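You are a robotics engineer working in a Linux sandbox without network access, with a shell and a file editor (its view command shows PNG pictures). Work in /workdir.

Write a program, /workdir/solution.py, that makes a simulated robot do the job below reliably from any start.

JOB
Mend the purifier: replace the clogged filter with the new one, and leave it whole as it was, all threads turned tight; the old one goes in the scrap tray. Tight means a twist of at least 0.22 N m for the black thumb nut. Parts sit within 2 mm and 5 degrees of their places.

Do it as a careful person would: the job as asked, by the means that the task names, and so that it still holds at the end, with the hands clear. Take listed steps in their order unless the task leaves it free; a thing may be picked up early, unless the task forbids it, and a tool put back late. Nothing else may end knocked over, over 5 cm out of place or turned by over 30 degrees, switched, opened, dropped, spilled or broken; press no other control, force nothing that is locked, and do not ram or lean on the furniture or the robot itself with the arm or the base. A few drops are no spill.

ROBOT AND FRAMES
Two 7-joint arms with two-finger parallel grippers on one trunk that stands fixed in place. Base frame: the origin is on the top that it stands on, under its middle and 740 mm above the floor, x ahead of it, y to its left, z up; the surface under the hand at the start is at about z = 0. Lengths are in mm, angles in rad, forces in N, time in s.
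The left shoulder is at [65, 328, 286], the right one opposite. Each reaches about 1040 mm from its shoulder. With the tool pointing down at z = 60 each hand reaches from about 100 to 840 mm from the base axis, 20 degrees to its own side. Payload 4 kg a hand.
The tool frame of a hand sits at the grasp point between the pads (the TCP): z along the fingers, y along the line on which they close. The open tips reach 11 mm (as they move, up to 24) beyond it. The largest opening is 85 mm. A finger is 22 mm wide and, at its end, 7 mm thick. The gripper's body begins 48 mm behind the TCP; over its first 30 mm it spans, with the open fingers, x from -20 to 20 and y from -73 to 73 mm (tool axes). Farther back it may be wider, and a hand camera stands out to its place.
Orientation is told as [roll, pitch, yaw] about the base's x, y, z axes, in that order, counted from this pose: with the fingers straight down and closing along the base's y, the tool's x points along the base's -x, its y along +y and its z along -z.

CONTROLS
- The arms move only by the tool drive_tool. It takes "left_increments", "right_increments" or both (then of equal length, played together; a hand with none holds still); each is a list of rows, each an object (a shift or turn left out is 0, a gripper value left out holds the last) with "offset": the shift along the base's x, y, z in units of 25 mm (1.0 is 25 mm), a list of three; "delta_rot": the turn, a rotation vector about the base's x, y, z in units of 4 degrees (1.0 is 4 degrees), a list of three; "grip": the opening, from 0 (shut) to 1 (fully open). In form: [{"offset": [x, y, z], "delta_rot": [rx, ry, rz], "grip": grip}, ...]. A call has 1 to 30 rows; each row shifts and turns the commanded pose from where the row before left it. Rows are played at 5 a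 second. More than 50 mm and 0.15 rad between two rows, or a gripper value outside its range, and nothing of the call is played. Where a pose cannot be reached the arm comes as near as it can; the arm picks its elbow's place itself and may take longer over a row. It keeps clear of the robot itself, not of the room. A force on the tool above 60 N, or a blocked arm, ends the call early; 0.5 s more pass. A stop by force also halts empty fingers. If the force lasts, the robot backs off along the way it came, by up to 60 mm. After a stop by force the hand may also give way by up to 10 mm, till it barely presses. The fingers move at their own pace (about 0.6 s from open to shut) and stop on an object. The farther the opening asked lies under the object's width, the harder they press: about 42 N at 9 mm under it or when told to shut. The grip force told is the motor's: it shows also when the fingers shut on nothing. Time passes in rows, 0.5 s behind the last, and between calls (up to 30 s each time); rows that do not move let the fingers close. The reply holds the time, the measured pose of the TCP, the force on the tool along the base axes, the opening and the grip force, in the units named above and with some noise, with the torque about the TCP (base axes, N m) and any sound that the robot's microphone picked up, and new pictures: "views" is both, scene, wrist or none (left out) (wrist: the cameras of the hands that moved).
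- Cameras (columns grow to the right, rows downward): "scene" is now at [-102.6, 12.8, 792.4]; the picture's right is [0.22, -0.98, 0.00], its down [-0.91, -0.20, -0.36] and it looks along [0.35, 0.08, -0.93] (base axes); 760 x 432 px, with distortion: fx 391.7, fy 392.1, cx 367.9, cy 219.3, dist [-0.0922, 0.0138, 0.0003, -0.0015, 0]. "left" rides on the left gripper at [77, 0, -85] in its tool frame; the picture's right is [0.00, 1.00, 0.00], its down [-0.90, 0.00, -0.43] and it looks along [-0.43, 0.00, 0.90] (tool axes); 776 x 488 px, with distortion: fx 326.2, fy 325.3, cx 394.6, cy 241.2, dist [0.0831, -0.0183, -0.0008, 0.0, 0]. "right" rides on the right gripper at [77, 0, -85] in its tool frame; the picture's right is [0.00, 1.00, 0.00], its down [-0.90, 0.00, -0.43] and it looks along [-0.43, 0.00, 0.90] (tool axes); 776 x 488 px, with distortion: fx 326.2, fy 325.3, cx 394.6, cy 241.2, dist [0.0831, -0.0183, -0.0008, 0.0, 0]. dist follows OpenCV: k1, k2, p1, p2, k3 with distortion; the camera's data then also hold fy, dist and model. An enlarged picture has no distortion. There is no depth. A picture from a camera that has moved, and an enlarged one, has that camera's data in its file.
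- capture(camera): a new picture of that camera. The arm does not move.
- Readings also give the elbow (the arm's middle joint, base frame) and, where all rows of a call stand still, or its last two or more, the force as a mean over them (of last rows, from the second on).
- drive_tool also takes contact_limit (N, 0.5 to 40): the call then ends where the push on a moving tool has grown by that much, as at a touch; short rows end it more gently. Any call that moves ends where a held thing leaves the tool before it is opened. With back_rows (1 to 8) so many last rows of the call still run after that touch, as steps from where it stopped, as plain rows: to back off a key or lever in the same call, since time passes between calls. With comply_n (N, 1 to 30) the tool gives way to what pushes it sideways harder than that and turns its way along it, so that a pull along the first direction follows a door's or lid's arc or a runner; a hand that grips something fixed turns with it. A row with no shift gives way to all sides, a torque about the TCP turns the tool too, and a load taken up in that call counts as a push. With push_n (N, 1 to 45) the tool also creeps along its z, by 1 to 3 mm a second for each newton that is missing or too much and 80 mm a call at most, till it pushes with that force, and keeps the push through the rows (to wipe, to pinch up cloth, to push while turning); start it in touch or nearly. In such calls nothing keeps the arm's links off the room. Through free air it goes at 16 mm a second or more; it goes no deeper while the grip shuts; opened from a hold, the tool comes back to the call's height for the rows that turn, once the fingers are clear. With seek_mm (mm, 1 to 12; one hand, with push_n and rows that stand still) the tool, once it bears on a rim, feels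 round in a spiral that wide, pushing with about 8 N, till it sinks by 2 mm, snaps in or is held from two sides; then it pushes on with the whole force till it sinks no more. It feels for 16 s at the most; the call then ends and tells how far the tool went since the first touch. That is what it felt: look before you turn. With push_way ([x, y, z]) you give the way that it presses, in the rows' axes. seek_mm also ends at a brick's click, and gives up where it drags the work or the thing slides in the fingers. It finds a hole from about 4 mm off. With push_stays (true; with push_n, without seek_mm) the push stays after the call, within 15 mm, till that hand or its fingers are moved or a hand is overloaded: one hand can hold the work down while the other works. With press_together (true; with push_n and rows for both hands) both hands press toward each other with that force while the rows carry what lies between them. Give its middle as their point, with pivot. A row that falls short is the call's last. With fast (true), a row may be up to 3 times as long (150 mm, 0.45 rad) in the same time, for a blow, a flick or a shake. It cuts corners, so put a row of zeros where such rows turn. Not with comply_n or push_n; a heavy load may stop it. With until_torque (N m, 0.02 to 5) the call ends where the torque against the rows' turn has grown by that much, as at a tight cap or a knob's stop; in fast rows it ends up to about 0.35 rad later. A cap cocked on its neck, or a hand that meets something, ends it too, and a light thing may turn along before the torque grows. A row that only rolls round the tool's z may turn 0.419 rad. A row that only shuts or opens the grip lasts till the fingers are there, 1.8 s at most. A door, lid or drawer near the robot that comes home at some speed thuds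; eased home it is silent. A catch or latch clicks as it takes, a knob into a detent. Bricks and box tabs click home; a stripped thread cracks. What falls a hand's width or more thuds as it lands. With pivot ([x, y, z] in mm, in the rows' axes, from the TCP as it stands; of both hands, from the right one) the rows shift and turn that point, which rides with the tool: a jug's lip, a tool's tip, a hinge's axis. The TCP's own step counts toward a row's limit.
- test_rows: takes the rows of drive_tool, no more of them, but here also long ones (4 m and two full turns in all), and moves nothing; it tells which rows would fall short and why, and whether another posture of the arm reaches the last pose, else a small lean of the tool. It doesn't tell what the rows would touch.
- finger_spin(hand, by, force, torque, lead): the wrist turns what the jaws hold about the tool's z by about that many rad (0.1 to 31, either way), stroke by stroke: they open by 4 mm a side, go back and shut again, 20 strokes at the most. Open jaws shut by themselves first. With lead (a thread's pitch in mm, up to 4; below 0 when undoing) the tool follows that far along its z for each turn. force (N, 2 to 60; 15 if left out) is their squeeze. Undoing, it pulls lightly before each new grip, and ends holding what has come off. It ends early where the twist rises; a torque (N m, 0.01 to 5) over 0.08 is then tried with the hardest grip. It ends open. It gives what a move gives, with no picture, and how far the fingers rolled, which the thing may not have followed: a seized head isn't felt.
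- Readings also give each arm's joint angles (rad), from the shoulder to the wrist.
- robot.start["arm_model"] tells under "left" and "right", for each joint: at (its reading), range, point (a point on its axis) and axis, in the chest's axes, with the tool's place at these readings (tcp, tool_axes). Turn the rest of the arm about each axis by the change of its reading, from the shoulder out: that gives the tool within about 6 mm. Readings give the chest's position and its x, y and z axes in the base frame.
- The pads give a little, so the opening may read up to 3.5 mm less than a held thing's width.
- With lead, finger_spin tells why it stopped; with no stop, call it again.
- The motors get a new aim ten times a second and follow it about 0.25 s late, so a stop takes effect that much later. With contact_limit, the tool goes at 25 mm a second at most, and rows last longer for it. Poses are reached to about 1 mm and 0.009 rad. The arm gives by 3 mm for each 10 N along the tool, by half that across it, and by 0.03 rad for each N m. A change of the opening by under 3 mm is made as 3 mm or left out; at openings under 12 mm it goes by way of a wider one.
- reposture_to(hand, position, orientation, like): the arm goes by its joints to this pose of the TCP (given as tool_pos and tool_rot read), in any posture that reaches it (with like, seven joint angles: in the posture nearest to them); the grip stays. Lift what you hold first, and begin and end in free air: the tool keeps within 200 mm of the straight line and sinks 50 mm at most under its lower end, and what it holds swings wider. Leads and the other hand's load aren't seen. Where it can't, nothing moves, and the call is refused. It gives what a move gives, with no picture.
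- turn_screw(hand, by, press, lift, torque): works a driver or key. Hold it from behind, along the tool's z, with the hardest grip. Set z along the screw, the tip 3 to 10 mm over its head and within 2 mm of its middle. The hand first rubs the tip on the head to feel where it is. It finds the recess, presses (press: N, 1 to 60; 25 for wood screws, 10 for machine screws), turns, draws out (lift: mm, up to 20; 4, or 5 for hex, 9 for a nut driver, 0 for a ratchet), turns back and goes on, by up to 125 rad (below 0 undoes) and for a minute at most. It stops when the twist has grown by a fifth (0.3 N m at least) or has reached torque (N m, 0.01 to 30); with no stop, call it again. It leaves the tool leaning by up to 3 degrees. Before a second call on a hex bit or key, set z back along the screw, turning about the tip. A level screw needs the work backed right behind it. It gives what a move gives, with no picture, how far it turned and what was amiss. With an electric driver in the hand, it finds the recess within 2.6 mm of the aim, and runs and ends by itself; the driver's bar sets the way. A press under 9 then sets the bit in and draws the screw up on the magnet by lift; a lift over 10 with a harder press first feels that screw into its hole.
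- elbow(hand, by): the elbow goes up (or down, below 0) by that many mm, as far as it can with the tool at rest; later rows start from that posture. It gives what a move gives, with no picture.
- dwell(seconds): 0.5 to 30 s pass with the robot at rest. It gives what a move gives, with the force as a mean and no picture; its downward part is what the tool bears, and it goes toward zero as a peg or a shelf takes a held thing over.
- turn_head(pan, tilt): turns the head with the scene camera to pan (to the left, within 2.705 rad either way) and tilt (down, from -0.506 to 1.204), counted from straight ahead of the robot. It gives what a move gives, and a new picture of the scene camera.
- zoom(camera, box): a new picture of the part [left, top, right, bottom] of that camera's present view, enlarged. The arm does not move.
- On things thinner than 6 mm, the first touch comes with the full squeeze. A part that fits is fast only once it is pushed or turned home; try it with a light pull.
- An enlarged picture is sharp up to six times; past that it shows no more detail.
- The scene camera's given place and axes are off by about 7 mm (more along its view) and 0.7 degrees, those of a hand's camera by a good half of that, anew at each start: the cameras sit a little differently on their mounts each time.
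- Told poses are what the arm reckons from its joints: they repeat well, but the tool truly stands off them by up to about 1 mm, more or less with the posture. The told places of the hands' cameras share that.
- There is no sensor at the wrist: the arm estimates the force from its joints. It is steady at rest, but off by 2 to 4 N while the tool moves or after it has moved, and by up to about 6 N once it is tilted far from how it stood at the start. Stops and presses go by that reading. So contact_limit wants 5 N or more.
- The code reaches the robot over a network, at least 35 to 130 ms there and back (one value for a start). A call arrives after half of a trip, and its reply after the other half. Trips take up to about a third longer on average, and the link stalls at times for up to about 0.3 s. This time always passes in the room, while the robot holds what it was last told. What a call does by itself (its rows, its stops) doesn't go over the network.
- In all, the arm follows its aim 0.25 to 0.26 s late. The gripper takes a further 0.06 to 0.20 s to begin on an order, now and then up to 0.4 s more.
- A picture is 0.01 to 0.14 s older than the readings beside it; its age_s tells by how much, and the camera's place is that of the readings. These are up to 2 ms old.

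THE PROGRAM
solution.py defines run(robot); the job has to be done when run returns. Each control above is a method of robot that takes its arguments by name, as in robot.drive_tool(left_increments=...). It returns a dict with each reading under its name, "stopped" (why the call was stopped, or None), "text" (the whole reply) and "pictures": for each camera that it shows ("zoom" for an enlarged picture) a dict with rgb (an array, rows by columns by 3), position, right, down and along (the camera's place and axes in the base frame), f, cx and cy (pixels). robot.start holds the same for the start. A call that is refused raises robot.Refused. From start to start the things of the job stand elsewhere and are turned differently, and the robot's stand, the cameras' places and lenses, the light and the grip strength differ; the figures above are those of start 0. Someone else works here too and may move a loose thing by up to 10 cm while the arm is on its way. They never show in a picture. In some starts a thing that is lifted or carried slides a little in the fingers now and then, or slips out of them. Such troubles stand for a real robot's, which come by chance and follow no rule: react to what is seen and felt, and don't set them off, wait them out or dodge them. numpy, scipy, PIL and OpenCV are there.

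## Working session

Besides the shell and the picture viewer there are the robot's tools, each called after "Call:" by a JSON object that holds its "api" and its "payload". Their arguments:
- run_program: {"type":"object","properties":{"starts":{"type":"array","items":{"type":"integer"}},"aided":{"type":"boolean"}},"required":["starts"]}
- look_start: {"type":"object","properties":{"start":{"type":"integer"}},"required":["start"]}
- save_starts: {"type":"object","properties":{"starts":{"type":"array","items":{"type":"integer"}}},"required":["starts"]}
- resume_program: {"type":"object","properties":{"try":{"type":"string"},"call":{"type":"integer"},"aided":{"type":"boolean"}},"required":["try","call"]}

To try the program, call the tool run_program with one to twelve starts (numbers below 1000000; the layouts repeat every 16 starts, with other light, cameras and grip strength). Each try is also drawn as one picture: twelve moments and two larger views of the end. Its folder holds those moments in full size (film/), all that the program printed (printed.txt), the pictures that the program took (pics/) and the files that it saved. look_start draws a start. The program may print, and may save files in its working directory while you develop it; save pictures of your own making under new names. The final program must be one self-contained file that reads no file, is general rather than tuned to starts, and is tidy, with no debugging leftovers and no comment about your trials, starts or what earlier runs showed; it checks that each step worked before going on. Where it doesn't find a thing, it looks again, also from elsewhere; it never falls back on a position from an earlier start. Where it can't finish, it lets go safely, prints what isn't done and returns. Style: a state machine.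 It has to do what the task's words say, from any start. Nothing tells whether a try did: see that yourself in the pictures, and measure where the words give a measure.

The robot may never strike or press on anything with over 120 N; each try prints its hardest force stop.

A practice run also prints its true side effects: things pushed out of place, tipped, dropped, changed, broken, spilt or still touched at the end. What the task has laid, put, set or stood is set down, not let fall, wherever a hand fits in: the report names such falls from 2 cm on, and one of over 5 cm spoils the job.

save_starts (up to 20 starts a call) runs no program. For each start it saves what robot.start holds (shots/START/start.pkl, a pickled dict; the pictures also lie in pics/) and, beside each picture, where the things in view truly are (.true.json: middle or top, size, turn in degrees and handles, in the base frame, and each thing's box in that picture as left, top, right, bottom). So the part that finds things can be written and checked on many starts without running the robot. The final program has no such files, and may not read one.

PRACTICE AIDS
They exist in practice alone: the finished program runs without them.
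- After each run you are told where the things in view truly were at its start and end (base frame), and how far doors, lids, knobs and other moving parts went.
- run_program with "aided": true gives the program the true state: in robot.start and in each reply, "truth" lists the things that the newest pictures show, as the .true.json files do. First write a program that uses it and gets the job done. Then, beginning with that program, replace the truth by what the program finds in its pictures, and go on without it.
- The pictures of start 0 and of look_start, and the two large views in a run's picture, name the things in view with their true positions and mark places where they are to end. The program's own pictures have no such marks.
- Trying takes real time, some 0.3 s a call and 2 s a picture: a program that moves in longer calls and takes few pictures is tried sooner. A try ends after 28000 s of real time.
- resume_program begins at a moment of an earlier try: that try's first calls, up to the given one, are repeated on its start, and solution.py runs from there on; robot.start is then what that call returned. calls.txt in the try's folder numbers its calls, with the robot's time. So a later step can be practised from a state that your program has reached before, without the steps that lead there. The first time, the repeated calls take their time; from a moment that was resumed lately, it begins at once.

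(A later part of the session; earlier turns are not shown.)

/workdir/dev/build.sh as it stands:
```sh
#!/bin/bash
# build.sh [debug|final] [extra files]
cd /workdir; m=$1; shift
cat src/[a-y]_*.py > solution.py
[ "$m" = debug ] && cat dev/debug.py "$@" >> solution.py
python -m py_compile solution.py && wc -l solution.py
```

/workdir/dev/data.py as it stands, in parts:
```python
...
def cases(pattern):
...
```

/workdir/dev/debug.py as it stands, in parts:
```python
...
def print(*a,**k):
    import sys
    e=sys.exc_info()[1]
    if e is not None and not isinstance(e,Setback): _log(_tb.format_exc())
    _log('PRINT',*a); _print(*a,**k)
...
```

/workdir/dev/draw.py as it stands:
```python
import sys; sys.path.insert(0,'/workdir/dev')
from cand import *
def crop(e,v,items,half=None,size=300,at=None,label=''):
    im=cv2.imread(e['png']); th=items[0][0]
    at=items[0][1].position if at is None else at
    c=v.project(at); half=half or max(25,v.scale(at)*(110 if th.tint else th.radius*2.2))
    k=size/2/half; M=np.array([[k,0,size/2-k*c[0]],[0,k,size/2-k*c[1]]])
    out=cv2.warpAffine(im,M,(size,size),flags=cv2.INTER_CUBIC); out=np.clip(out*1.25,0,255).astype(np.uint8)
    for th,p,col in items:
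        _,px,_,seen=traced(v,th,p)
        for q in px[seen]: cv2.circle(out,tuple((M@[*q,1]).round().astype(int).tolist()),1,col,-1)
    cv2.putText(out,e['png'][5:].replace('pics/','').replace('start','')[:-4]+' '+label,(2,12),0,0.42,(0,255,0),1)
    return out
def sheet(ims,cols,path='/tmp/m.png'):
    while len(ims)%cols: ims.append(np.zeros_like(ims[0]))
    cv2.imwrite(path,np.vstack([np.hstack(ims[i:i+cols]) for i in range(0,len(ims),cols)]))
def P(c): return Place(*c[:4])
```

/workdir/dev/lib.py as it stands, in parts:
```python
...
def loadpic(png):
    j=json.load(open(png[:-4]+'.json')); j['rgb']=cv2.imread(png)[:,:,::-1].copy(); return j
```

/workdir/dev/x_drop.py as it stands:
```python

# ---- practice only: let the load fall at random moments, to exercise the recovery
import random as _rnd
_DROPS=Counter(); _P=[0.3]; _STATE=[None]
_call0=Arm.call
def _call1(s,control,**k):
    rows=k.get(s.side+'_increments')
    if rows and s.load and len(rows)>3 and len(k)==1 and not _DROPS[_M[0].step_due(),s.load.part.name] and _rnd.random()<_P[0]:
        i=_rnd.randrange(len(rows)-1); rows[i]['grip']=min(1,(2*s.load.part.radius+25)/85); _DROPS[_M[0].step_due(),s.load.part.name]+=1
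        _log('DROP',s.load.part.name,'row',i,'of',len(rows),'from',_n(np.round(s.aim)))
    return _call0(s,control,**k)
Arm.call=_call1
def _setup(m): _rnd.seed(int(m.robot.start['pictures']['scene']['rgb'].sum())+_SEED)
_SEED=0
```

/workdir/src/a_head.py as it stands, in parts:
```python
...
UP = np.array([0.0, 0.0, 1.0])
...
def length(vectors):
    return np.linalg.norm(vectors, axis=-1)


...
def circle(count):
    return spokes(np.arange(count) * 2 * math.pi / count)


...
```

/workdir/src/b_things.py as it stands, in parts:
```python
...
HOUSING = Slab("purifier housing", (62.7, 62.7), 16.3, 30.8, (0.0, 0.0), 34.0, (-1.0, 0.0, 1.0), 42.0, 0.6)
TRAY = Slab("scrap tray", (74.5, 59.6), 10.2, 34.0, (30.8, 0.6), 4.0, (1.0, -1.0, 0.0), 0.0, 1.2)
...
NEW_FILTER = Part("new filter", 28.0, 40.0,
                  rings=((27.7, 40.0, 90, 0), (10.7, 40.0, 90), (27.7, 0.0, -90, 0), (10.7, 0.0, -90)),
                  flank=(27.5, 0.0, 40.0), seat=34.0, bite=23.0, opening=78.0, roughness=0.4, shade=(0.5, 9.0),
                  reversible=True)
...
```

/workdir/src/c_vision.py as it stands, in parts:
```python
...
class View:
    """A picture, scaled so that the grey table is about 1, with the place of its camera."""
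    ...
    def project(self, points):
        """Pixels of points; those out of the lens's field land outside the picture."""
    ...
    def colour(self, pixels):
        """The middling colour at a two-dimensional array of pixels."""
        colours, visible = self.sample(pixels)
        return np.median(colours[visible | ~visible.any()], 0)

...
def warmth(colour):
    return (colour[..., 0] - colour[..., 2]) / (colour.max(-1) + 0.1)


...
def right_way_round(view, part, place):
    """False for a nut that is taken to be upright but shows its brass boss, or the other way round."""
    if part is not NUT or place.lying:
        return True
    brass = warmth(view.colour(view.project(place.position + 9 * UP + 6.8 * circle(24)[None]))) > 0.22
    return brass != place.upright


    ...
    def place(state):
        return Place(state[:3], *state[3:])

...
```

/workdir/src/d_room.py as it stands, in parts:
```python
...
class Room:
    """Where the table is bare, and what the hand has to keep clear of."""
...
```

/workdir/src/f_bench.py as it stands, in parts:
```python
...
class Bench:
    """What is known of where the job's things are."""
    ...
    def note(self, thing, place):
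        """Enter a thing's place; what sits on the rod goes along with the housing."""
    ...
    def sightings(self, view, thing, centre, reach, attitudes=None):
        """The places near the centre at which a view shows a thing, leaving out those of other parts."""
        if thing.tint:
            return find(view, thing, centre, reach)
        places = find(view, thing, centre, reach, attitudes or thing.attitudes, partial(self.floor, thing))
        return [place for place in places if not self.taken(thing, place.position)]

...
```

View /tmp/m.png

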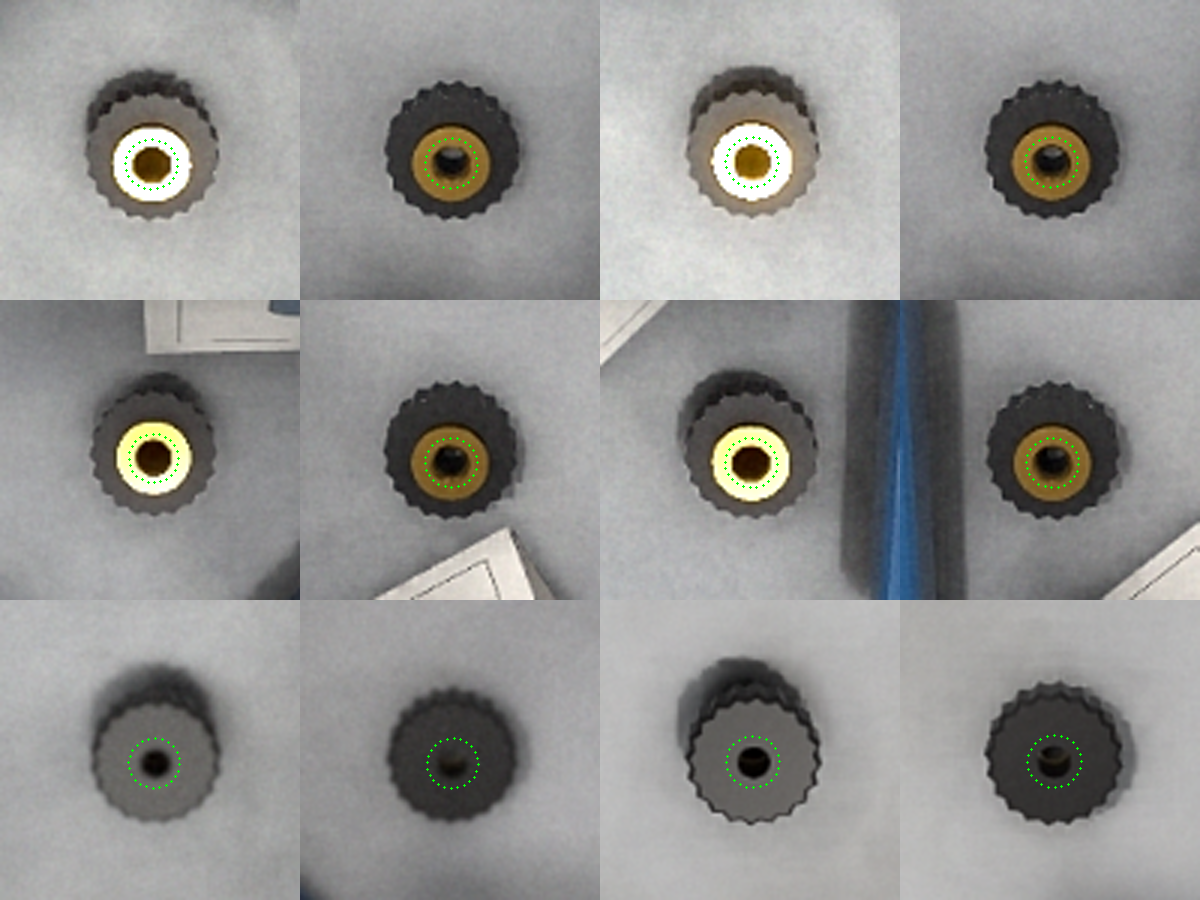

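```bash
cd /workdir; python - <<'E'
import sys; sys.path.insert(0,'/workdir/dev'); from ed import Ed
with Ed('src/c_vision.py') as e:
    e.rep('''    brass = warmth(view.colour(view.project(place.position + 9 * UP + 6.8 * circle(24)[None]))) > 0.22
    return brass != place.upright
''','''    boss, knob = (view.colour(view.project(place.position + height * UP + radius * circle(24)[None]))
                  for radius, height in ((6.8, 9.0), (13.5, 6.0)))
    return (boss[0] > 1.5 * knob[0]) != place.upright
''')
E
dev/build.sh final; cat > /tmp/sc.py <<'E'
import sys; sys.path.insert(0,'/workdir/dev')
from draw import *
import glob,json
from multiprocessing import Pool
def w(e):
    v=View(loadpic(e['png'])); b=Bench(); A=e['all']; out=[]
    for th in (HOUSING,TRAY,NEW_FILTER):
        Q=b.sightings(v,th,Room.CENTRE,380,[(0.,0.)]); t=A.get(data.NAMES[th.name])
        out.append([(round(float(length((p.position-t['centre'])[:2]))) if t else None,round(float(p.support),2)) for p in Q[:3]])
        if Q: b.note(th,Q[0])
        if HOUSING not in b.places: break
    return e['png'][5:-10],out
if __name__=='__main__':
    C={}
    for e in data.cases('runs/03*')+data.cases('runs/02*'):
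        if 'scene' in e['png'] and e['thing']=='purifier housing': C.setdefault(e['png'].split('/')[1].split('_')[1],e)
    with Pool(2) as p:
        for r in p.map(w,list(C.values()),1): print(*r)
E
time python /tmp/sc.py
```

```text
1745 solution.pymultiprocessing.pool.RemoteTraceback: 
"""
Traceback (most recent call last):
  File "/tmp/sc.py", line 6, in w
    v=View(loadpic(e['png'])); b=Bench(); A=e['all']; out=[]
                                            ~^^^^^^^
KeyError: 'all'
"""

The above exception was the direct cause of the following exception:

Traceback (most recent call last):
  File "/tmp/sc.py", line 18, in <module>
    for r in p.map(w,list(C.values()),1): print(*r)
             ~~~~~^^^^^^^^^^^^^^^^^^^^^^
KeyError: 'all'

real	0m41.926s
user	1m20.707s
sys	0m0.573s
```

```bash
cd /workdir; sed -i "s/if 'scene' in e\['png'\] and/if 'all' in e and 'scene' in e['png'] and/" /tmp/sc.py; time python /tmp/sc.py; ls shots/0/pics
```

```text
032_start0/pics/009 [[(9, 1.0)], [(None, 0.98)], [(10, 0.88), (10, 0.87), (10, 0.85)]]
032_start1/pics/009 [[(17, 1.0)], [(None, 0.87)], [(21, 0.8), (21, 0.8), (21, 0.8)]]
032_start2/pics/009 [[(16, 0.93)], [(None, 1.0)], [(21, 0.69), (21, 0.69), (21, 0.65)]]
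032_start3/pics/009 [[(9, 1.0)], [(None, 0.95)], [(5, 0.82), (5, 0.82), (5, 0.82)]]
035_start10/pics/009 [[(11, 1.0)], [(None, 0.96)], [(12, 1.0), (12, 1.0)]]
035_start4/pics/009 [[(7, 0.98)], [(None, 0.8)], [(5, 0.81), (5, 0.81), (5, 0.81)]]
035_start5/pics/009 [[(6, 0.86), (6, 0.84)], [(None, 1.0)], [(6, 0.83), (6, 0.83), (6, 0.83)]]
035_start8/pics/009 [[(10, 1.0)], [(None, 0.91)], [(9, 0.88), (9, 0.86), (9, 0.86)]]
036_start6/pics/009 [[(8, 1.0)], [(None, 1.0)], [(7, 0.83), (7, 0.82), (7, 0.82)]]
036_start7/pics/009 [[(9, 1.0)], [(None, 0.94)], [(12, 0.79), (12, 0.79)]]
038_start11/pics/009 [[(5, 1.0)], [(None, 0.98)], [(3, 0.87), (3, 0.86), (3, 0.84)]]
038_start12/pics/009 [[(8, 1.0)], [(None, 0.98)], [(8, 0.79), (9, 0.77), (437, 0.54)]]
038_start13/pics/009 [[(12, 0.65)], [(None, 0.92)], [(15, 0.63), (15, 0.58)]]
038_start9/pics/009 [[(9, 1.0)], [(None, 0.89)], [(10, 0.82), (10, 0.82)]]
000_left.json
000_left.png
000_left.true.json
000_right.json
000_right.png
000_right.true.json
000_scene.json
000_scene.png
000_scene.true.json
real	0m42.567s
user	1m22.452s
sys	0m0.262s
```

```bash
cd /workdir; python - <<'E'
import cv2,numpy as np
ims=[cv2.imread(f'runs/{r}/pics/009_scene.png') for r in ('038_start12','038_start13')]
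cv2.imwrite('/tmp/m.png',np.vstack([cv2.resize(i,None,fx=1.5,fy=1.5,interpolation=cv2.INTER_CUBIC) for i in ims]))
E
```

```text
(no output)
```

View /tmp/m.png

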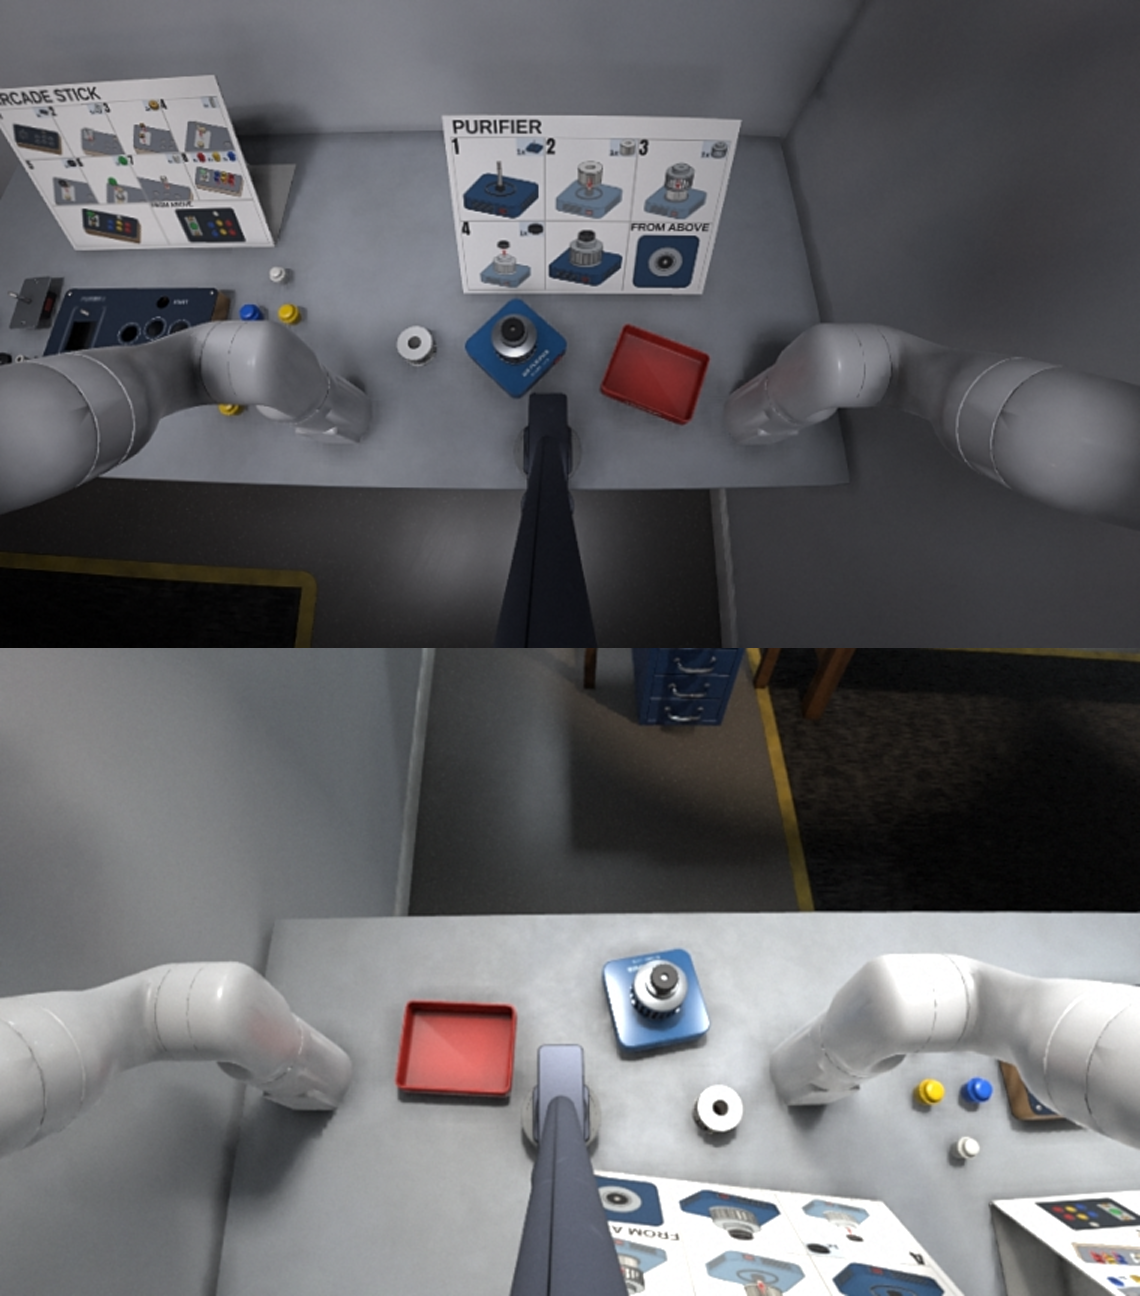

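```bash
cd /workdir; sed -i 's/^_SEED=.*/_SEED=1/' dev/x_drop.py; dev/build.sh debug dev/x_drop.py; cat dev/show.sh
```

```text
1838 solution.py
#!/bin/bash
for d in "$@"; do echo "## $d $(grep -cE '^[0-9]' $d/log.txt) calls"; grep -E "PRINT|REFUSED|Traceback|Error|DROP|MAKEOUT|NEWS|STOP.*(limit|blocked)" $d/log.txt | sed 's/Setback while trying to/SB/' | cut -c1-${W:-170} | uniq | head -${N:-30}; done
```

Call:
{"api": "run_program", "payload": {"starts": [13,14,15,6], "aided": true}}

```text
start 13: the program ran to its end; ended at 573 s after 271 calls; force stops 0; side effects: none; picture: runs/039_start13/film.png
truly, at the start (base frame, mm): blue purifier housing middle [159.0, -130.0, 51.0], turned 100.0 degrees; new filter middle [6.0, -201.0, 20.0], turned -140.0 degrees; steel filter guard middle [159.0, -130.0, 62.0], turned 100.0 degrees; black thumb nut middle [159.0, -130.0, 99.0], turned 100.0 degrees; clogged filter middle [159.0, -130.0, 54.0], turned 100.0 degrees; scrap top [93.0, 137.0, 4.0], turned 87.0 degrees
truly, at the end (base frame, mm): blue purifier housing middle [160.0, -130.0, 51.0], turned 101.0 degrees; new filter middle [160.0, -130.0, 54.0], turned -140.0 degrees; steel filter guard middle [160.0, -131.0, 62.0], turned 102.0 degrees; black thumb nut middle [-69.0, -200.0, 9.0], turned 8.0 degrees; clogged filter middle [92.0, 137.0, 24.0], turned -153.0 degrees; scrap top [93.0, 137.0, 4.0], turned 87.0 degrees; scrap tray middle [93.0, 137.0, 18.0], turned 87.0 degrees; leaflet middle [-182.0, -189.0, 133.0], turned 82.0 degrees; yellow push button middle [22.0, -495.0, 18.0], turned 90.0 degrees
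Setback while trying to undo the thumb nut: the thumb nut has slipped out of the fingers
Setback while trying to put the clogged filter in the scrap tray: the clogged filter has slipped out of the fingers
Setback while trying to put the thumb nut back: the thumb nut has slipped out of the fingers
Setback while trying to put the thumb nut back: the left hand did not arrive (stopped in row 9 (left hand): the arm was blocked (upper arm on something outside); the commanded pose is now the measured one)
Setback while trying to put the thumb nut back: the left hand did not arrive (stopped in row 2 (left hand): the arm was blocked (upper arm on something outside); the commanded pose is now the measured one)
Setback while trying to put the thumb nut back: the left hand did not arrive (stopped in row 2 (left hand): the arm was blocked (upper arm on something outside); the commanded pose is now the measured one)
Setback while trying to put the thumb nut back: the left hand did not arrive (stopped in row 3 (left hand): the arm was blocked (upper arm on something outside); the commanded pose is now the measured one)
Setback while trying to put the thumb nut back: the left hand did not arrive (stopped in row 2 (left hand): the arm was blocked (upper arm on something outside); the commanded pose is now the measured one)
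Setback while trying to put the thumb nut back: the left hand did not arrive (stopped in row 2 (left hand): the arm was blocked (upper arm on something outside); the commanded pose is now the measured one)
Not done: put the thumb nut back; run the thumb nut down its thread; turn the thumb nut tight

start 14: the program ran to its end; ended at 893 s after 361 calls; force stops 0; side effects: none; picture: runs/039_start14/film.png
truly, at the start (base frame, mm): blue purifier housing middle [77.0, -160.0, 51.0], turned 90.0 degrees; new filter middle [160.0, -322.0, 20.0], turned -120.0 degrees; steel filter guard middle [77.0, -160.0, 62.0], turned 90.0 degrees; black thumb nut middle [77.0, -160.0, 99.0], turned 90.0 degrees; scrap top [166.0, 52.0, 4.0], turned 122.0 degrees
truly, at the end (base frame, mm): blue purifier housing middle [75.0, -156.0, 51.0], turned 86.0 degrees; new filter middle [75.0, -156.0, 54.0], turned 148.0 degrees; steel filter guard middle [75.0, -157.0, 62.0], turned -136.0 degrees; black thumb nut middle [75.0, -156.0, 99.0], turned 31.0 degrees; clogged filter middle [167.0, 52.0, 24.0], turned 96.0 degrees; scrap top [166.0, 52.0, 4.0], turned 122.0 degrees; scrap tray middle [166.0, 52.0, 18.0], turned 122.0 degrees; leaflet middle [-210.0, -56.0, 133.0], turned 88.0 degrees; yellow push button middle [22.0, -495.0, 18.0], turned 90.0 degrees; red push button middle [182.0, -495.0, 18.0], turned 90.0 degrees
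Setback while trying to take the guard off: the filter guard has slipped out of the fingers
Setback while trying to put the clogged filter in the scrap tray: the clogged filter has slipped out of the fingers
Setback while trying to put the new filter on: the new filter has slipped out of the fingers
Setback while trying to put the thumb nut back: the thumb nut has slipped out of the fingers
The thumb nut took a twist of about 0.48 N m.
The purifier is mended.

start 15: the program ran to its end; ended at 711 s after 254 calls; force stops 0; side effects: none; picture: runs/039_start15/film.png
truly, at the start (base frame, mm): blue purifier housing middle [72.0, 187.0, 51.0], turned -111.0 degrees; new filter middle [228.0, 146.0, 20.0], turned -20.0 degrees; steel filter guard middle [72.0, 187.0, 62.0], turned -111.0 degrees; black thumb nut middle [72.0, 187.0, 99.0], turned -111.0 degrees; scrap top [137.0, -24.0, 4.0], turned 82.0 degrees; leaflet middle [466.0, 720.0, 133.0], turned -90.0 degrees; leaflet middle [461.0, 107.0, 133.0], turned -110.0 degrees; small white push button middle [303.0, 480.0, 18.0], turned -90.0 degrees; blue push button middle [228.0, 515.0, 18.0], turned -90.0 degrees; wooden controller case middle [178.0, 720.0, 29.0], turned -90.0 degrees; yellow push button middle [228.0, 445.0, 18.0], turned -90.0 degrees; scrap tray middle [137.0, -24.0, 18.0], turned 82.0 degrees; yellow push button middle [68.0, 515.0, 18.0], turned -90.0 degrees; steel joystick unit middle [248.0, 955.0, 36.0], turned -85.0 degrees
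truly, at the end (base frame, mm): blue purifier housing middle [76.0, 190.0, 51.0], turned -112.0 degrees; new filter middle [228.0, 146.0, 20.0], turned -20.0 degrees; steel filter guard middle [77.0, 190.0, 62.0], turned -112.0 degrees; black thumb nut middle [205.0, 267.0, 9.0], turned -5.0 degrees; clogged filter middle [77.0, 190.0, 54.0], turned -112.0 degrees; scrap top [137.0, -24.0, 4.0], turned 82.0 degrees; yellow push button middle [228.0, 445.0, 18.0], turned -90.0 degrees; blue push button middle [148.0, 445.0, 18.0], turned -90.0 degrees; red push button middle [68.0, 445.0, 18.0], turned -90.0 degrees; small white push button middle [303.0, 480.0, 18.0], turned -90.0 degrees; blue push button middle [228.0, 515.0, 18.0], turned -90.0 degrees; red push button middle [148.0, 515.0, 18.0], turned -90.0 degrees; leaflet middle [461.0, 107.0, 133.0], turned -110.0 degrees; yellow push button middle [68.0, 515.0, 18.0], turned -90.0 degrees; scrap tray middle [137.0, -24.0, 18.0], turned 82.0 degrees
Setback while trying to undo the thumb nut: the nut does not come off
Setback while trying to undo the thumb nut: the nut does not come off
Setback while trying to undo the thumb nut: the hand was stopped at the nut
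Setback while trying to undo the thumb nut: the nut does not come off
Setback while trying to undo the thumb nut: the nut does not come off
Setback while trying to undo the thumb nut: the nut does not come off
Setback while trying to undo the thumb nut: the thumb nut has slipped out of the fingers
Not done: take the guard off; put the clogged filter in the scrap tray; put the new filter on; put the guard back; put the thumb nut back; run the thumb nut down its thread; turn the thumb nut tight

start 6: the program ran to its end; ended at 1070 s after 483 calls; force stops 0; side effects: none; picture: runs/039_start6/film.png
truly, at the start (base frame, mm): blue purifier housing middle [206.0, 57.0, 51.0], turned -122.0 degrees; new filter middle [49.0, 184.0, 20.0], turned 122.0 degrees; steel filter guard middle [206.0, 57.0, 62.0], turned -122.0 degrees; black thumb nut middle [206.0, 57.0, 99.0], turned -122.0 degrees; clogged filter middle [206.0, 57.0, 54.0], turned -122.0 degrees; scrap top [82.0, -166.0, 4.0], turned -76.0 degrees; leaflet middle [444.0, 141.0, 133.0], turned -100.0 degrees; small white push button middle [303.0, 480.0, 18.0], turned -90.0 degrees; yellow push button middle [228.0, 445.0, 18.0], turned -90.0 degrees; scrap tray middle [82.0, -166.0, 18.0], turned -76.0 degrees; leaflet middle [467.0, 720.0, 133.0], turned -90.0 degrees
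truly, at the end (base frame, mm): blue purifier housing middle [205.0, 57.0, 51.0], turned -123.0 degrees; steel filter guard middle [205.0, 57.0, 62.0], turned -82.0 degrees; black thumb nut middle [205.0, 57.0, 99.0], turned 48.0 degrees; clogged filter middle [82.0, -167.0, 24.0], turned 177.0 degrees; scrap top [82.0, -166.0, 4.0], turned -76.0 degrees; leaflet middle [444.0, 141.0, 133.0], turned -100.0 degrees; scrap tray middle [82.0, -166.0, 18.0], turned -76.0 degrees
Setback while trying to undo the thumb nut: the thumb nut has slipped out of the fingers
Setback while trying to put the new filter on: the new filter has slipped out of the fingers
Setback while trying to put the new filter on: the new filter has slipped out of the fingers
Setback while trying to put the guard back: the filter guard has slipped out of the fingers
Setback while trying to put the thumb nut back: the thumb nut has slipped out of the fingers
Setback while trying to put the thumb nut back: the thumb nut has slipped out of the fingers
The thumb nut took a twist of about 0.50 N m.
The purifier is mended.
```

```bash
cd /workdir; grep -v "  test ok" runs/039_start15/log.txt | sed -n '20,125p' | cut -c1-230
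```

```text
17 t40 drive_ r 7r [135.7 116.9 189.9] [-0 0 -3.12] F [-0.2 0.7 -0.7] Mz 0.05 gap 84.8 q7 -1.4 E [98 -149 664]   
18 t42 drive_ r 7r [78.5 181.9 199.7] [0 0 -2.38] F [0.5 1.1 0.3] Mz -0.15 gap 84.8 q7 -0.9 E [102 -104 638]   
19 capt H[72 187]z0y-111 F[228 146]z0y-20 G[72 187]z34y-111 N[72 187]z90y-111 T[137 -24]z0y82
   FIND purifier housing r130 [70.2 193.8 0] yaw 68 tilt 0 sup 0.95 n1 err [-1.8 6.8 0] 0.3s
21 t45 drive_ r 9r [141.1 110.6 180.8] [-0 0.04 -1.84] F [1.4 0.3 -1] Mz -0.13 gap 84.8 q7 -0.3 E [142 -164 664]   
22 t47 drive_ r 8r [108.1 148.6 174.3] [0 0.12 -0.87] F [-0.5 1.1 0.5] Mz 0.04 gap 84.8 q7 0.6 E [186 -144 642]   
23 t48 elbow r by=400 [107 148.8 174.4] [0 0.12 -0.88] F [0.2 0 0.5] Mz 0.09 gap 84.8 q7 0.9 E [107 -139 658]   
24 t51 drive_ r 8r [78.6 181.9 169.8] [-0 0.18 -0.03] F [-0.2 -0.1 -1] Mz -0.05 gap 84.8 q7 1.6 E [149 -95 624]   
25 capt H[72 187]z0y-111 F[228 146]z0y-20 G[72 187]z34y-111 N[72 187]z90y-111 T[137 -24]z0y82
   FIND purifier housing r130 [68.1 180.2 0] yaw 68 tilt 0 sup 1.00 n1 err [-3.9 -6.8 0] 0.4s
27 t53 drive_ r 6r [143.7 108.2 211.3] [-0 0.15 0.03] F [0.5 1.1 -0.2] Mz 0.01 gap 84.8 q7 1.8 E [163 -169 660]   
28 t55 drive_ r 5r [78.4 182.4 238.8] [-0 0 0.24] F [1.3 -1.2 1.3] Mz -0.1 gap 84.8 q7 1.7 E [124 -113 641]   
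29 t56 elbow r by=400 [78.3 181.9 239.6] [-0 0 0.23] F [0.3 0.2 0.3] Mz 0.17 gap 84.8 q7 1.8 E [79 -115 647]   
30 capt H[72 187]z0y-111 F[228 146]z0y-20 G[72 187]z34y-111 N[72 187]z90y-111 T[137 -24]z0y82
   FIND purifier housing r130 [70.5 179.5 0] yaw 68 tilt 0 sup 1.00 n1 err [-1.5 -7.5 0] 0.4s
   CAL [ 6.4  5.2 -1.7] [ 0.3   0.06 -0.14] [ 72.  186.7   0. ] 0.45
===== undo_nut ['clogged filter', 'filter guard', 'thumb nut']
32 t60 drive_ r 9r [113.1 142.7 223.4] [-0 0.01 -0.88] F [0.5 2.2 1.3] Mz 0.06 gap 55.9 q7 0.9 E [61 -140 661]   
33 t62 drive_ r 9r [147.1 102.9 207.2] [-0 0 -2] F [0 1 0.1] Mz -0.08 gap 55.9 q7 0.0 E [39 -152 667]   
34 t64 drive_ r 9r [70.6 185.7 163] [-0 0 -2.38] F [0.1 0.3 -0.4] Mz -0.08 gap 55.9 q7 -0.5 E [-12 -82 618]   
35 capt H[72 187]z0y-111 F[228 146]z0y-20 G[72 187]z34y-111 N[72 187]z90y-111 T[137 -24]z0y82
   FIND purifier housing r16 [71.9 186.9 0] yaw 68 tilt 0 sup 0.98 n1 err [-0.1 -0.1 0] 0.1s
   RES observe 0.27
36 t65 drive_ r 1r [70.3 186.2 144.1] [-0 0 -2.38] F [-0.2 2.2 0.5] Mz -0.05 gap 55.9 q7 -0.5 E [-12 -74 612]   
37 t66 drive_ r 1r [71.3 186.3 143.9] [-0 0 -2.38] F [-1.8 1.6 0.1] Mz -0.03 gap 55.9 q7 -0.5 E [-11 -74 612]   
38 t67 drive_ r 1r [71.2 187.5 145] [-0 0 -2.38] F [-0.1 1.4 0.6] Mz -0.05 gap 55.9 q7 -0.5 E [-11 -74 612]   
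39 t67 drive_ r 1r [72.3 186 144.7] [-0 0 -2.38] F [0.7 2.6 0.5] Mz -0.01 gap 55.9 q7 -0.5 E [-11 -74 612]   
40 t70 drive_ r 10r contact_limit=10.0 [72.3 186.8 119.8] [-0 0 -2.38] F [0.4 0.8 -0.1] Mz 0.14 gap 55.9 q7 -0.5 E [-11 -63 604]   
41 t72 drive_ r 1r [72.1 186.9 119] [-0 0 -2.38] F [0.2 0.6 1.9] Mz 0.04 gap 35.5 q7 -0.5 E [-11 -63 603]   
42 t72 drive_ r 2r push_n=8.0 [72.1 186.9 119] [-0 0 -2.38] F [0.1 -1.3 7.5] Mz 0.03 gap 35.5 q7 -0.5 E [-11 -63 603]   
43 t74 drive_ r 2r push_n=8.0 [72.1 186.9 119] [-0 0 -2.34] F [-0.3 -2.6 8.3] Mz -0.28 gap 35.5 q7 -0.4 E [-9 -63 604]   
44 t74 drive_ r 2r push_n=8.0 [72.1 186.9 119] [-0 0 -2.28] F [-1.3 -1.4 6.5] Mz -0.16 gap 35.5 q7 -0.4 E [-6 -63 604]   
45 t75 drive_ r 2r push_n=8.0 [72.1 186.9 119] [-0 0 -2.24] F [-0.9 -3.5 7.1] Mz -0.03 gap 35.5 q7 -0.3 E [-4 -63 605]   
46 t76 drive_ r 2r push_n=8.0 [72.1 186.9 119] [-0 0 -2.19] F [-0.4 -2 8.6] Mz -0.1 gap 35.5 q7 -0.3 E [-2 -64 606]   
47 t77 drive_ r 2r push_n=8.0 [72.1 187 119] [-0 0 -2.19] F [-0.6 -1.8 8.4] Mz -0.06 gap 35.5 q7 -0.3 E [-1 -64 606]   
48 t78 drive_ r 2r push_n=8.0 [72.1 187 119] [-0 0 -2.19] F [-0.5 -1.9 8.2] Mz -0.06 gap 35.5 q7 -0.3 E [-2 -64 606]   
49 t78 drive_ r 2r push_n=8.0 [72.1 187 119] [-0 0 -2.19] F [-0.5 -1.7 8.2] Mz -0.05 gap 35.5 q7 -0.3 E [-2 -64 606]   
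50 t79 drive_ r 2r push_n=8.0 [72.1 187 119] [-0 0 -2.19] F [-0.5 -1.8 8.3] Mz -0.05 gap 35.5 q7 -0.3 E [-2 -64 606]   
51 t80 drive_ r 2r push_n=8.0 [72.1 187 119] [-0 0 -2.19] F [-0.5 -1.9 8.2] Mz -0.05 gap 35.5 q7 -0.3 E [-2 -64 606]   
52 t81 drive_ r 2r push_n=8.0 [72.1 187 119] [-0 0 -2.19] F [-0.5 -1.9 8.3] Mz -0.05 gap 35.5 q7 -0.3 E [-2 -64 606]   
53 t82 drive_ r 1r [72.1 186.9 119] [-0 0 -2.19] F [0 1.7 -1.4] Mz -0.02 gap 56.9 q7 -0.3 E [-1 -64 606]   
54 t83 drive_ r 3r [71.7 186.9 119.5] [0 0 -2.38] F [0.8 -0.7 -0.2] Mz -0.05 gap 56.9 q7 -0.5 E [-9 -62 603]   
55 t84 drive_ r 1r [71.4 187.1 119.8] [-0 0 -2.38] F [0.7 -0.5 -0.3] Mz -0.06 gap 56.9 q7 -0.5 E [-9 -62 603]   
56 t84 drive_ r 1r [71.6 187 118.4] [0 0 -2.38] F [-0.1 0.3 -1.6] Mz 0.08 gap 56.9 q7 -0.5 E [-9 -62 603]   
57 t87 finger r by=-12.5 lead=-1.25 force=25.0 [71.7 186.8 118.4] [0 0 -2.38] F [0.5 -0.3 -0.8] Mz -0.02 gap 35.5 q7 -0.5 E [-9 -62 603] 0.0 STOP the wrist has no room to roll 
PRINT Setback while trying to undo the thumb nut: the nut does not come off
===== recover ['clogged filter', 'filter guard', 'thumb nut']
58 t88 drive_ r 1r [71.7 186.8 118.4] [0 -0 -2.38] F [0.4 -0.2 -1] Mz -0.03 gap 47.5 q7 -0.5 E [-9 -62 603]   
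60 t89 drive_ r 4r [72.5 186.9 165.4] [0 0 -2.38] F [0.3 -0.3 -0.7] Mz -0.01 gap 47.5 q7 -0.5 E [-5 -82 619]   
===== undo_nut ['clogged filter', 'filter guard', 'thumb nut']
62 t92 drive_ r 8r [72.2 187.3 165.5] [0 0 -2.38] F [-0.6 0.5 0] Mz 0.07 gap 56.9 q7 -0.5 E [-5 -81 619]   
63 capt H[72 187]z0y-111 F[228 146]z0y-20 G[72 187]z34y-111 N[72 187]z90y-101 O[72 187]z34y-111 T[137 -24]z0y82
   FIND purifier housing r16 [71.9 187.1 0] yaw 68 tilt 0 sup 0.97 n1 err [-0.1 0.1 0] 0.1s
   RES observe 0.19
64 t92 drive_ r 1r [72.4 187.2 145.8] [0 -0 -2.38] F [-1.9 1.7 -0.8] Mz -0.02 gap 56.9 q7 -0.5 E [-5 -73 613]   
65 t93 drive_ r 1r [72.4 186.9 144.9] [0 -0 -2.38] F [-0.6 2.6 0] Mz -0.03 gap 56.9 q7 -0.5 E [-5 -73 613]   
66 t94 drive_ r 1r [71.3 186.8 144.7] [0 -0 -2.38] F [-0.3 2.5 1.1] Mz -0.11 gap 56.9 q7 -0.5 E [-6 -73 613]   
67 t95 drive_ r 1r [71.4 186.8 144.7] [0 -0 -2.38] F [-0.2 2.4 1] Mz -0.09 gap 56.9 q7 -0.5 E [-6 -73 613]   
68 t97 drive_ r 10r contact_limit=10.0 [71.8 187.6 119.6] [0 -0 -2.38] F [1 -0.3 0.2] Mz -0.06 gap 56.9 q7 -0.5 E [-6 -62 603]   
69 t99 drive_ r 1r [72.2 187.2 119.8] [0 -0 -2.38] F [1.2 0.4 0.4] Mz -0.07 gap 35.5 q7 -0.5 E [-6 -62 604]   
70 t100 drive_ r 2r push_n=8.0 [72.2 187.2 119.8] [0 -0 -2.38] F [0.9 -2.7 9.8] Mz -0.08 gap 35.5 q7 -0.5 E [-6 -62 604]   
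71 t101 drive_ r 2r push_n=8.0 [72.2 187.2 119.8] [0 -0 -2.34] F [0.7 -1.2 6.8] Mz 0.01 gap 35.5 q7 -0.4 E [-3 -62 604]   
72 t102 drive_ r 2r push_n=8.0 [72.2 187.2 119.8] [0 -0 -2.28] F [-1.2 -2.2 9] Mz -0.13 gap 35.5 q7 -0.4 E [-1 -62 605]   
73 t103 drive_ r 2r push_n=8.0 [72.2 187.2 119.8] [0 -0 -2.23] F [-0.3 -2.7 9] Mz -0.2 gap 35.5 q7 -0.4 E [1 -63 606]   
74 t103 drive_ r 2r push_n=8.0 [72.2 187.2 119.8] [0 0 -2.23] F [-0.2 -2.8 9] Mz -0.2 gap 35.5 q7 -0.4 E [1 -63 606]   
75 t104 drive_ r 2r push_n=8.0 [72.2 187.2 119.8] [0 0 -2.23] F [-0.3 -2.7 8.9] Mz -0.2 gap 35.5 q7 -0.4 E [1 -63 606]   
76 t105 drive_ r 2r push_n=8.0 [72.2 187.2 119.8] [0 0 -2.23] F [-0.2 -2.8 8.9] Mz -0.19 gap 35.5 q7 -0.4 E [1 -63 606]   
77 t106 drive_ r 2r push_n=8.0 [72.2 187.2 119.8] [0 0 -2.23] F [-0.3 -2.7 9] Mz -0.2 gap 35.5 q7 -0.4 E [1 -63 606]   
78 t106 drive_ r 2r push_n=8.0 [72.2 187.2 119.8] [0 0 -2.23] F [-0.2 -2.8 9] Mz -0.2 gap 35.5 q7 -0.4 E [1 -63 606]   
79 t107 drive_ r 2r push_n=8.0 [72.2 187.2 119.8] [0 0 -2.23] F [-0.4 -2.7 8.8] Mz -0.19 gap 35.5 q7 -0.4 E [1 -63 606]   
80 t108 drive_ r 2r push_n=8.0 [72.2 187.2 119.8] [0 0 -2.23] F [-0.2 -2.8 8.8] Mz -0.19 gap 35.5 q7 -0.4 E [1 -63 606]   
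81 t109 drive_ r 1r [72.2 187.2 119.8] [0 0 -2.23] F [0.5 0.7 0.9] Mz -0.15 gap 56.9 q7 -0.4 E [2 -63 606]   
82 t110 drive_ r 3r [71.8 187.2 118.7] [0 0 -2.38] F [-0.4 0.6 0.1] Mz -0.05 gap 56.9 q7 -0.5 E [-4 -62 604]   
83 t111 drive_ r 1r [71.8 187.3 119] [0 0 -2.38] F [-0.3 0.5 0.3] Mz -0.05 gap 56.9 q7 -0.5 E [-4 -62 604]   
84 t113 finger r by=-12.5 lead=-1.25 force=25.0 [72.3 186.9 119.2] [0 0 -2.38] F [1.2 -0.1 -0.9] Mz -0.11 gap 34.8 q7 -0.5 E [-4 -62 604] 0.0 STOP the wrist has no room to roll 
PRINT Setback while trying to undo the thumb nut: the nut does not come off
===== recover ['clogged filter', 'filter guard', 'thumb nut']
85 t114 drive_ r 1r [72.2 186.9 119.2] [0 0 -2.38] F [0.4 0 -0.9] Mz -0.1 gap 46.8 q7 -0.5 E [-4 -62 604]   
87 t115 drive_ r 4r [71.9 187.7 165.1] [0 0 -2.38] F [-1.5 0.1 -1.2] Mz -0.04 gap 46.8 q7 -0.5 E [-1 -82 620]   
===== undo_nut ['clogged filter', 'filter guard', 'thumb nut']
89 t118 drive_ r 8r [71.8 188 165] [0 0 -2.38] F [-0.3 1 -0.3] Mz -0.03 gap 55.9 q7 -0.5 E [1 -82 621]   
90 capt H[73 187]z0y-111 F[228 146]z0y-20 G[72 187]z34y-111 N[73 187]z90y-92 O[72 187]z34y-111 T[137 -24]z0y82
   FIND purifier housing r16 [72.1 186.6 0] yaw 68 tilt 0 sup 1.00 n1 err [-0.9 -0.4 0] 0.1s
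   RES observe 0.53
91 t118 drive_ r 1r [72.8 186.9 144.7] [0 0 -2.38] F [0.5 0 -0.5] Mz -0.07 gap 55.9 q7 -0.5 E [1 -74 614]   
92 t119 drive_ r 1r [71.5 186.9 144.7] [0 0 -2.38] F [-0.7 -0.6 -0.3] Mz -0.09 gap 55.9 q7 -0.5 E [0 -74 615]   
93 t120 drive_ r 1r [71.6 186.7 146] [0 0 -2.38] F [-0.3 -0.2 0.2] Mz -0.08 gap 55.9 q7 -0.5 E [0 -75 615]   
94 t121 drive_ r 1r [72.6 187.1 144.9] [0 0 -2.38] F [-0.5 1.7 0.7] Mz -0.08 gap 55.9 q7 -0.5 E [1 -74 615]   
95 t123 drive_ r 10r contact_limit=10.0 [72.2 186.6 119.4] [0 0 -2.38] F [0.2 1 0.2] Mz 0.19 gap 55.9 q7 -0.5 E [-3 -63 605]   
96 t125 drive_ r 1r [71.9 186.9 119.3] [0 0 -2.38] F [-0.2 1.1 0.6] Mz 0.11 gap 34.8 q7 -0.5 E [-3 -63 605]   
97 t126 drive_ r 2r push_n=8.0 [71.9 186.9 119.3] [0 0 -2.38] F [-1.7 -2.4 9.9] Mz 0.09 gap 34.8 q7 -0.5 E [-3 -63 605]   
98 t127 drive_ r 2r push_n=8.0 [71.9 186.9 119.4] [0 0 -2.33] F [-3 -0.7 7.4] Mz 0.03 gap 34.8 q7 -0.5 E [0 -63 606]   
99 t128 drive_ r 2r push_n=8.0 [71.9 186.9 119.4] [0 0 -2.28] F [-4.1 -1 8.5] Mz -0.02 gap 34.8 q7 -0.4 E [2 -63 606]   
100 t129 drive_ r 2r push_n=8.0 [71.9 186.9 119.4] [0 0 -2.23] F [-3.2 0.1 8.3] Mz 0.04 gap 34.8 q7 -0.4 E [4 -64 607]   
101 t130 drive_ r 2r push_n=8.0 [78.2 186.6 122.5] [-0.02 0 -2.21] F [0 1.3 -10.3] Mz 0.03 gap 34.8 q7 -0.1 E [-48 -57 588]  STOP stopped in row 1 (right hand): the arm was blocked (forearm on the robot's body); the commanded pose
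PRINT Setback while trying to undo the thumb nut: the hand was stopped at the nut
===== recover ['clogged filter', 'filter guard', 'thumb nut']
102 t132 drive_ r 1r [78.4 186.9 122.5] [-0.02 0 -2.22] F [-0.7 -0.3 -0.8] Mz -0.02 gap 46.8 q7 -0.1 E [-48 -57 587]   
104 t133 drive_ r 4r [78.2 187.2 165.7] [-0.02 0 -2.22] F [0.1 -0.1 -0.3] Mz -0.11 gap 46.8 q7 -0.2 E [-44 -74 604]   
===== undo_nut ['clogged filter', 'filter guard', 'thumb nut']
105   test right hand would fall short: row 12 (row 12: the arm would meet the robot's body; short by 7.0 mm and 0.0 rad; another posture of 
106   test right hand would fall short: row 12 (row 12: the arm would meet the robot's body; short by 7.0 mm and 0.0 rad; another posture of 
107   test right hand would fall short: row 12 (row 12: the arm would meet the robot's body; short by 7.0 mm and 0.0 rad; another posture of 
109 t136 drive_ r 8r [71.8 186.5 165.3] [-0.02 0 -2.74] F [0.6 1.5 -0.3] Mz -0.05 gap 55.9 q7 -0.7 E [-52 -78 604]   
110 capt H[77 188]z0y-112 F[228 146]z0y-20 G[78 188]z34y-112 N[77 188]z90y-82 T[137 -24]z0y82
   FIND purifier housing r16 [76.9 188 0] yaw 67 tilt 0 sup 0.98 n1 err [-0.1 0 0] 0.1s
```

```bash
cd /workdir; ls -d runs/*start15 runs/*start31; for d in $(ls -d runs/*start15 runs/*start31 | tail -4); do echo "## $d"; grep -E "finger" $d/log.txt | cut -c1-220 | head -8; done; grep -v "  test ok" runs/039_start15/log.txt | sed -n '126,260p' | grep -E "finger|elbow|PRINT|=====" | cut -c1-230
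```

```text
runs/011_start15
runs/021_start15
runs/023_start15
runs/029_start15
runs/030_start15
runs/039_start15
## runs/023_start15
31 t113 finger_spin r by=-25.0 force=25.0 lead=-1.25 [72.8, 186.7, 118.4] [-0.001, -0.005, -2.644] F [-0.3, 1.2, 0.6] Mz 0.03 gap 53.5 0.0 q [1.3, 0.7, -0.3, 1.5, 0.3, 1.0, -1.3] -8.203 
32 t184 finger_spin r by=-25.0 force=25.0 lead=-1.25 [72.9, 187.2, 120.8] [0.003, -0.007, -2.634] F [-1.1, 2.1, 1.0] Mz -0.03 gap 53.5 0.0 q [1.4, 0.7, -0.2, 1.5, 0.2, 1.0, -1.2] -8.378 
33 t254 finger_spin r by=-25.0 force=25.0 lead=-1.25 [72.5, 186.9, 123.6] [0.016, -0.002, -2.634] F [-1.3, 0.1, 0.4] Mz 0.04 gap 54.0 0.1 q [1.5, 0.7, -0.2, 1.5, 0.1, 1.0, -1.1] -8.378 
34 t326 finger_spin r by=-25.0 force=25.0 lead=-1.25 [73.0, 187.2, 126.2] [0.005, 0.005, -2.81] F [-1.2, -0.1, -0.7] Mz 0.07 gap 54.0 0.1 q [1.5, 0.7, -0.1, 1.5, 0.1, 1.0, -1.3] -6.109 
35 t388 finger_spin r by=-25.0 force=25.0 lead=-1.25 [72.6, 187.0, 127.8] [0.003, 0.007, -2.637] F [-0.1, 0.3, -0.9] Mz -0.04 gap 54.0 0.0 q [1.5, 0.7, -0.1, 1.5, 0.1, 1.0, -1.1] -5.411 
36 t411 finger_spin r by=-25.0 force=25.0 lead=-1.25 [72.8, 187.0, 133.2] [-0.003, 0.007, -2.639] F [-2.0, 1.3, -0.6] Mz 0.02 gap 36.0 35.7 q [1.5, 0.7, -0.1, 1.5, 0.1, 1.0, -1.1] -2.094 STOP it has come off its thread a
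178 t615 finger_spin r by=25.0 force=20.0 lead=1.25 torque=0.25 [73.2, 187.3, 124.2] [0.009, 0.002, 1.688] F [1.1, 0.5, 0.6] Mz 0.08 gap 53.5 0.1 q [1.8, 0.7, 0.4, 1.5, -0.3, 1.0, -2.8] 7.679 
179 t680 finger_spin r by=25.0 force=20.0 lead=1.25 torque=0.25 [73.0, 187.7, 124.3] [0.0, -0.009, 1.684] F [-0.8, -0.2, -0.6] Mz 0.08 gap 53.5 0.2 q [1.8, 0.7, 0.4, 1.5, -0.3, 1.0, -2.8] 7.33 
## runs/029_start15
## runs/030_start15
## runs/039_start15
57 t87 finger r by=-12.5 lead=-1.25 force=25.0 [71.7 186.8 118.4] [0 0 -2.38] F [0.5 -0.3 -0.8] Mz -0.02 gap 35.5 q7 -0.5 E [-9 -62 603] 0.0 STOP the wrist has no room to roll 
84 t113 finger r by=-12.5 lead=-1.25 force=25.0 [72.3 186.9 119.2] [0 0 -2.38] F [1.2 -0.1 -0.9] Mz -0.11 gap 34.8 q7 -0.5 E [-4 -62 604] 0.0 STOP the wrist has no room to roll 
131 t160 finger r by=-12.5 lead=-1.25 force=25.0 [77.5 187.8 119.4] [-0 0 -2.74] F [-0.8 -0.3 -0.8] Mz -0.04 gap 34.8 q7 -0.7 E [-30 -58 595] 0.0 STOP the wrist has no room to roll 
167 t193 finger r by=-12.5 lead=-1.25 force=25.0 [77.7 187.7 119.2] [-0 -0 -2.73] F [0.4 0.5 0.2] Mz -0.01 gap 35.2 q7 -0.8 E [-21 -59 597] 0.0 STOP the wrist has no room to roll 
203 t226 finger r by=-12.5 lead=-1.25 force=25.0 [76.9 187.3 119.1] [-0.01 0 -2.73] F [0.6 0.7 0.3] Mz -0.12 gap 35.2 q7 -0.8 E [-14 -62 602] 0.0 STOP the arm has no room for the strokes 
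235 t322 finger r by=-12.5 lead=-1.25 force=25.0 [77.3 188.3 121] [-0.03 -0 -2.56] F [-1.6 0.8 0.1] Mz 0.01 gap 52.8 q7 -0.7 E [31 -68 614] -3.665  
237 t394 finger r by=-12.5 lead=-1.25 force=25.0 [77.3 189.2 121.2] [-0.01 0.01 -2.55] F [-1.4 0.2 0.7] Mz -0.01 gap 54.0 q7 -0.9 E [57 -68 615] -6.283  
239 t466 finger r by=-12.5 lead=-1.25 force=25.0 [76.9 188.9 122.5] [-0.01 0 -2.72] F [0.1 0.7 0.2] Mz 0.05 gap 54.0 q7 -1.1 E [68 -69 616] -6.109  
131 t160 finger r by=-12.5 lead=-1.25 force=25.0 [77.5 187.8 119.4] [-0 0 -2.74] F [-0.8 -0.3 -0.8] Mz -0.04 gap 34.8 q7 -0.7 E [-30 -58 595] 0.0 STOP the wrist has no room to roll 
PRINT Setback while trying to undo the thumb nut: the nut does not come off
===== recover ['clogged filter', 'filter guard', 'thumb nut']
===== undo_nut ['clogged filter', 'filter guard', 'thumb nut']
167 t193 finger r by=-12.5 lead=-1.25 force=25.0 [77.7 187.7 119.2] [-0 -0 -2.73] F [0.4 0.5 0.2] Mz -0.01 gap 35.2 q7 -0.8 E [-21 -59 597] 0.0 STOP the wrist has no room to roll 
PRINT Setback while trying to undo the thumb nut: the nut does not come off
===== recover ['clogged filter', 'filter guard', 'thumb nut']
===== undo_nut ['clogged filter', 'filter guard', 'thumb nut']
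203 t226 finger r by=-12.5 lead=-1.25 force=25.0 [76.9 187.3 119.1] [-0.01 0 -2.73] F [0.6 0.7 0.3] Mz -0.12 gap 35.2 q7 -0.8 E [-14 -62 602] 0.0 STOP the arm has no room for the strokes 
PRINT Setback while trying to undo the thumb nut: the nut does not come off
===== recover ['clogged filter', 'filter guard', 'thumb nut']
===== undo_nut ['clogged filter', 'filter guard', 'thumb nut']
235 t322 finger r by=-12.5 lead=-1.25 force=25.0 [77.3 188.3 121] [-0.03 -0 -2.56] F [-1.6 0.8 0.1] Mz 0.01 gap 52.8 q7 -0.7 E [31 -68 614] -3.665  ls: cannot access 'runs/*start31': No such file or directory
ls: cannot access 'runs/*start31': No such file or directory
```

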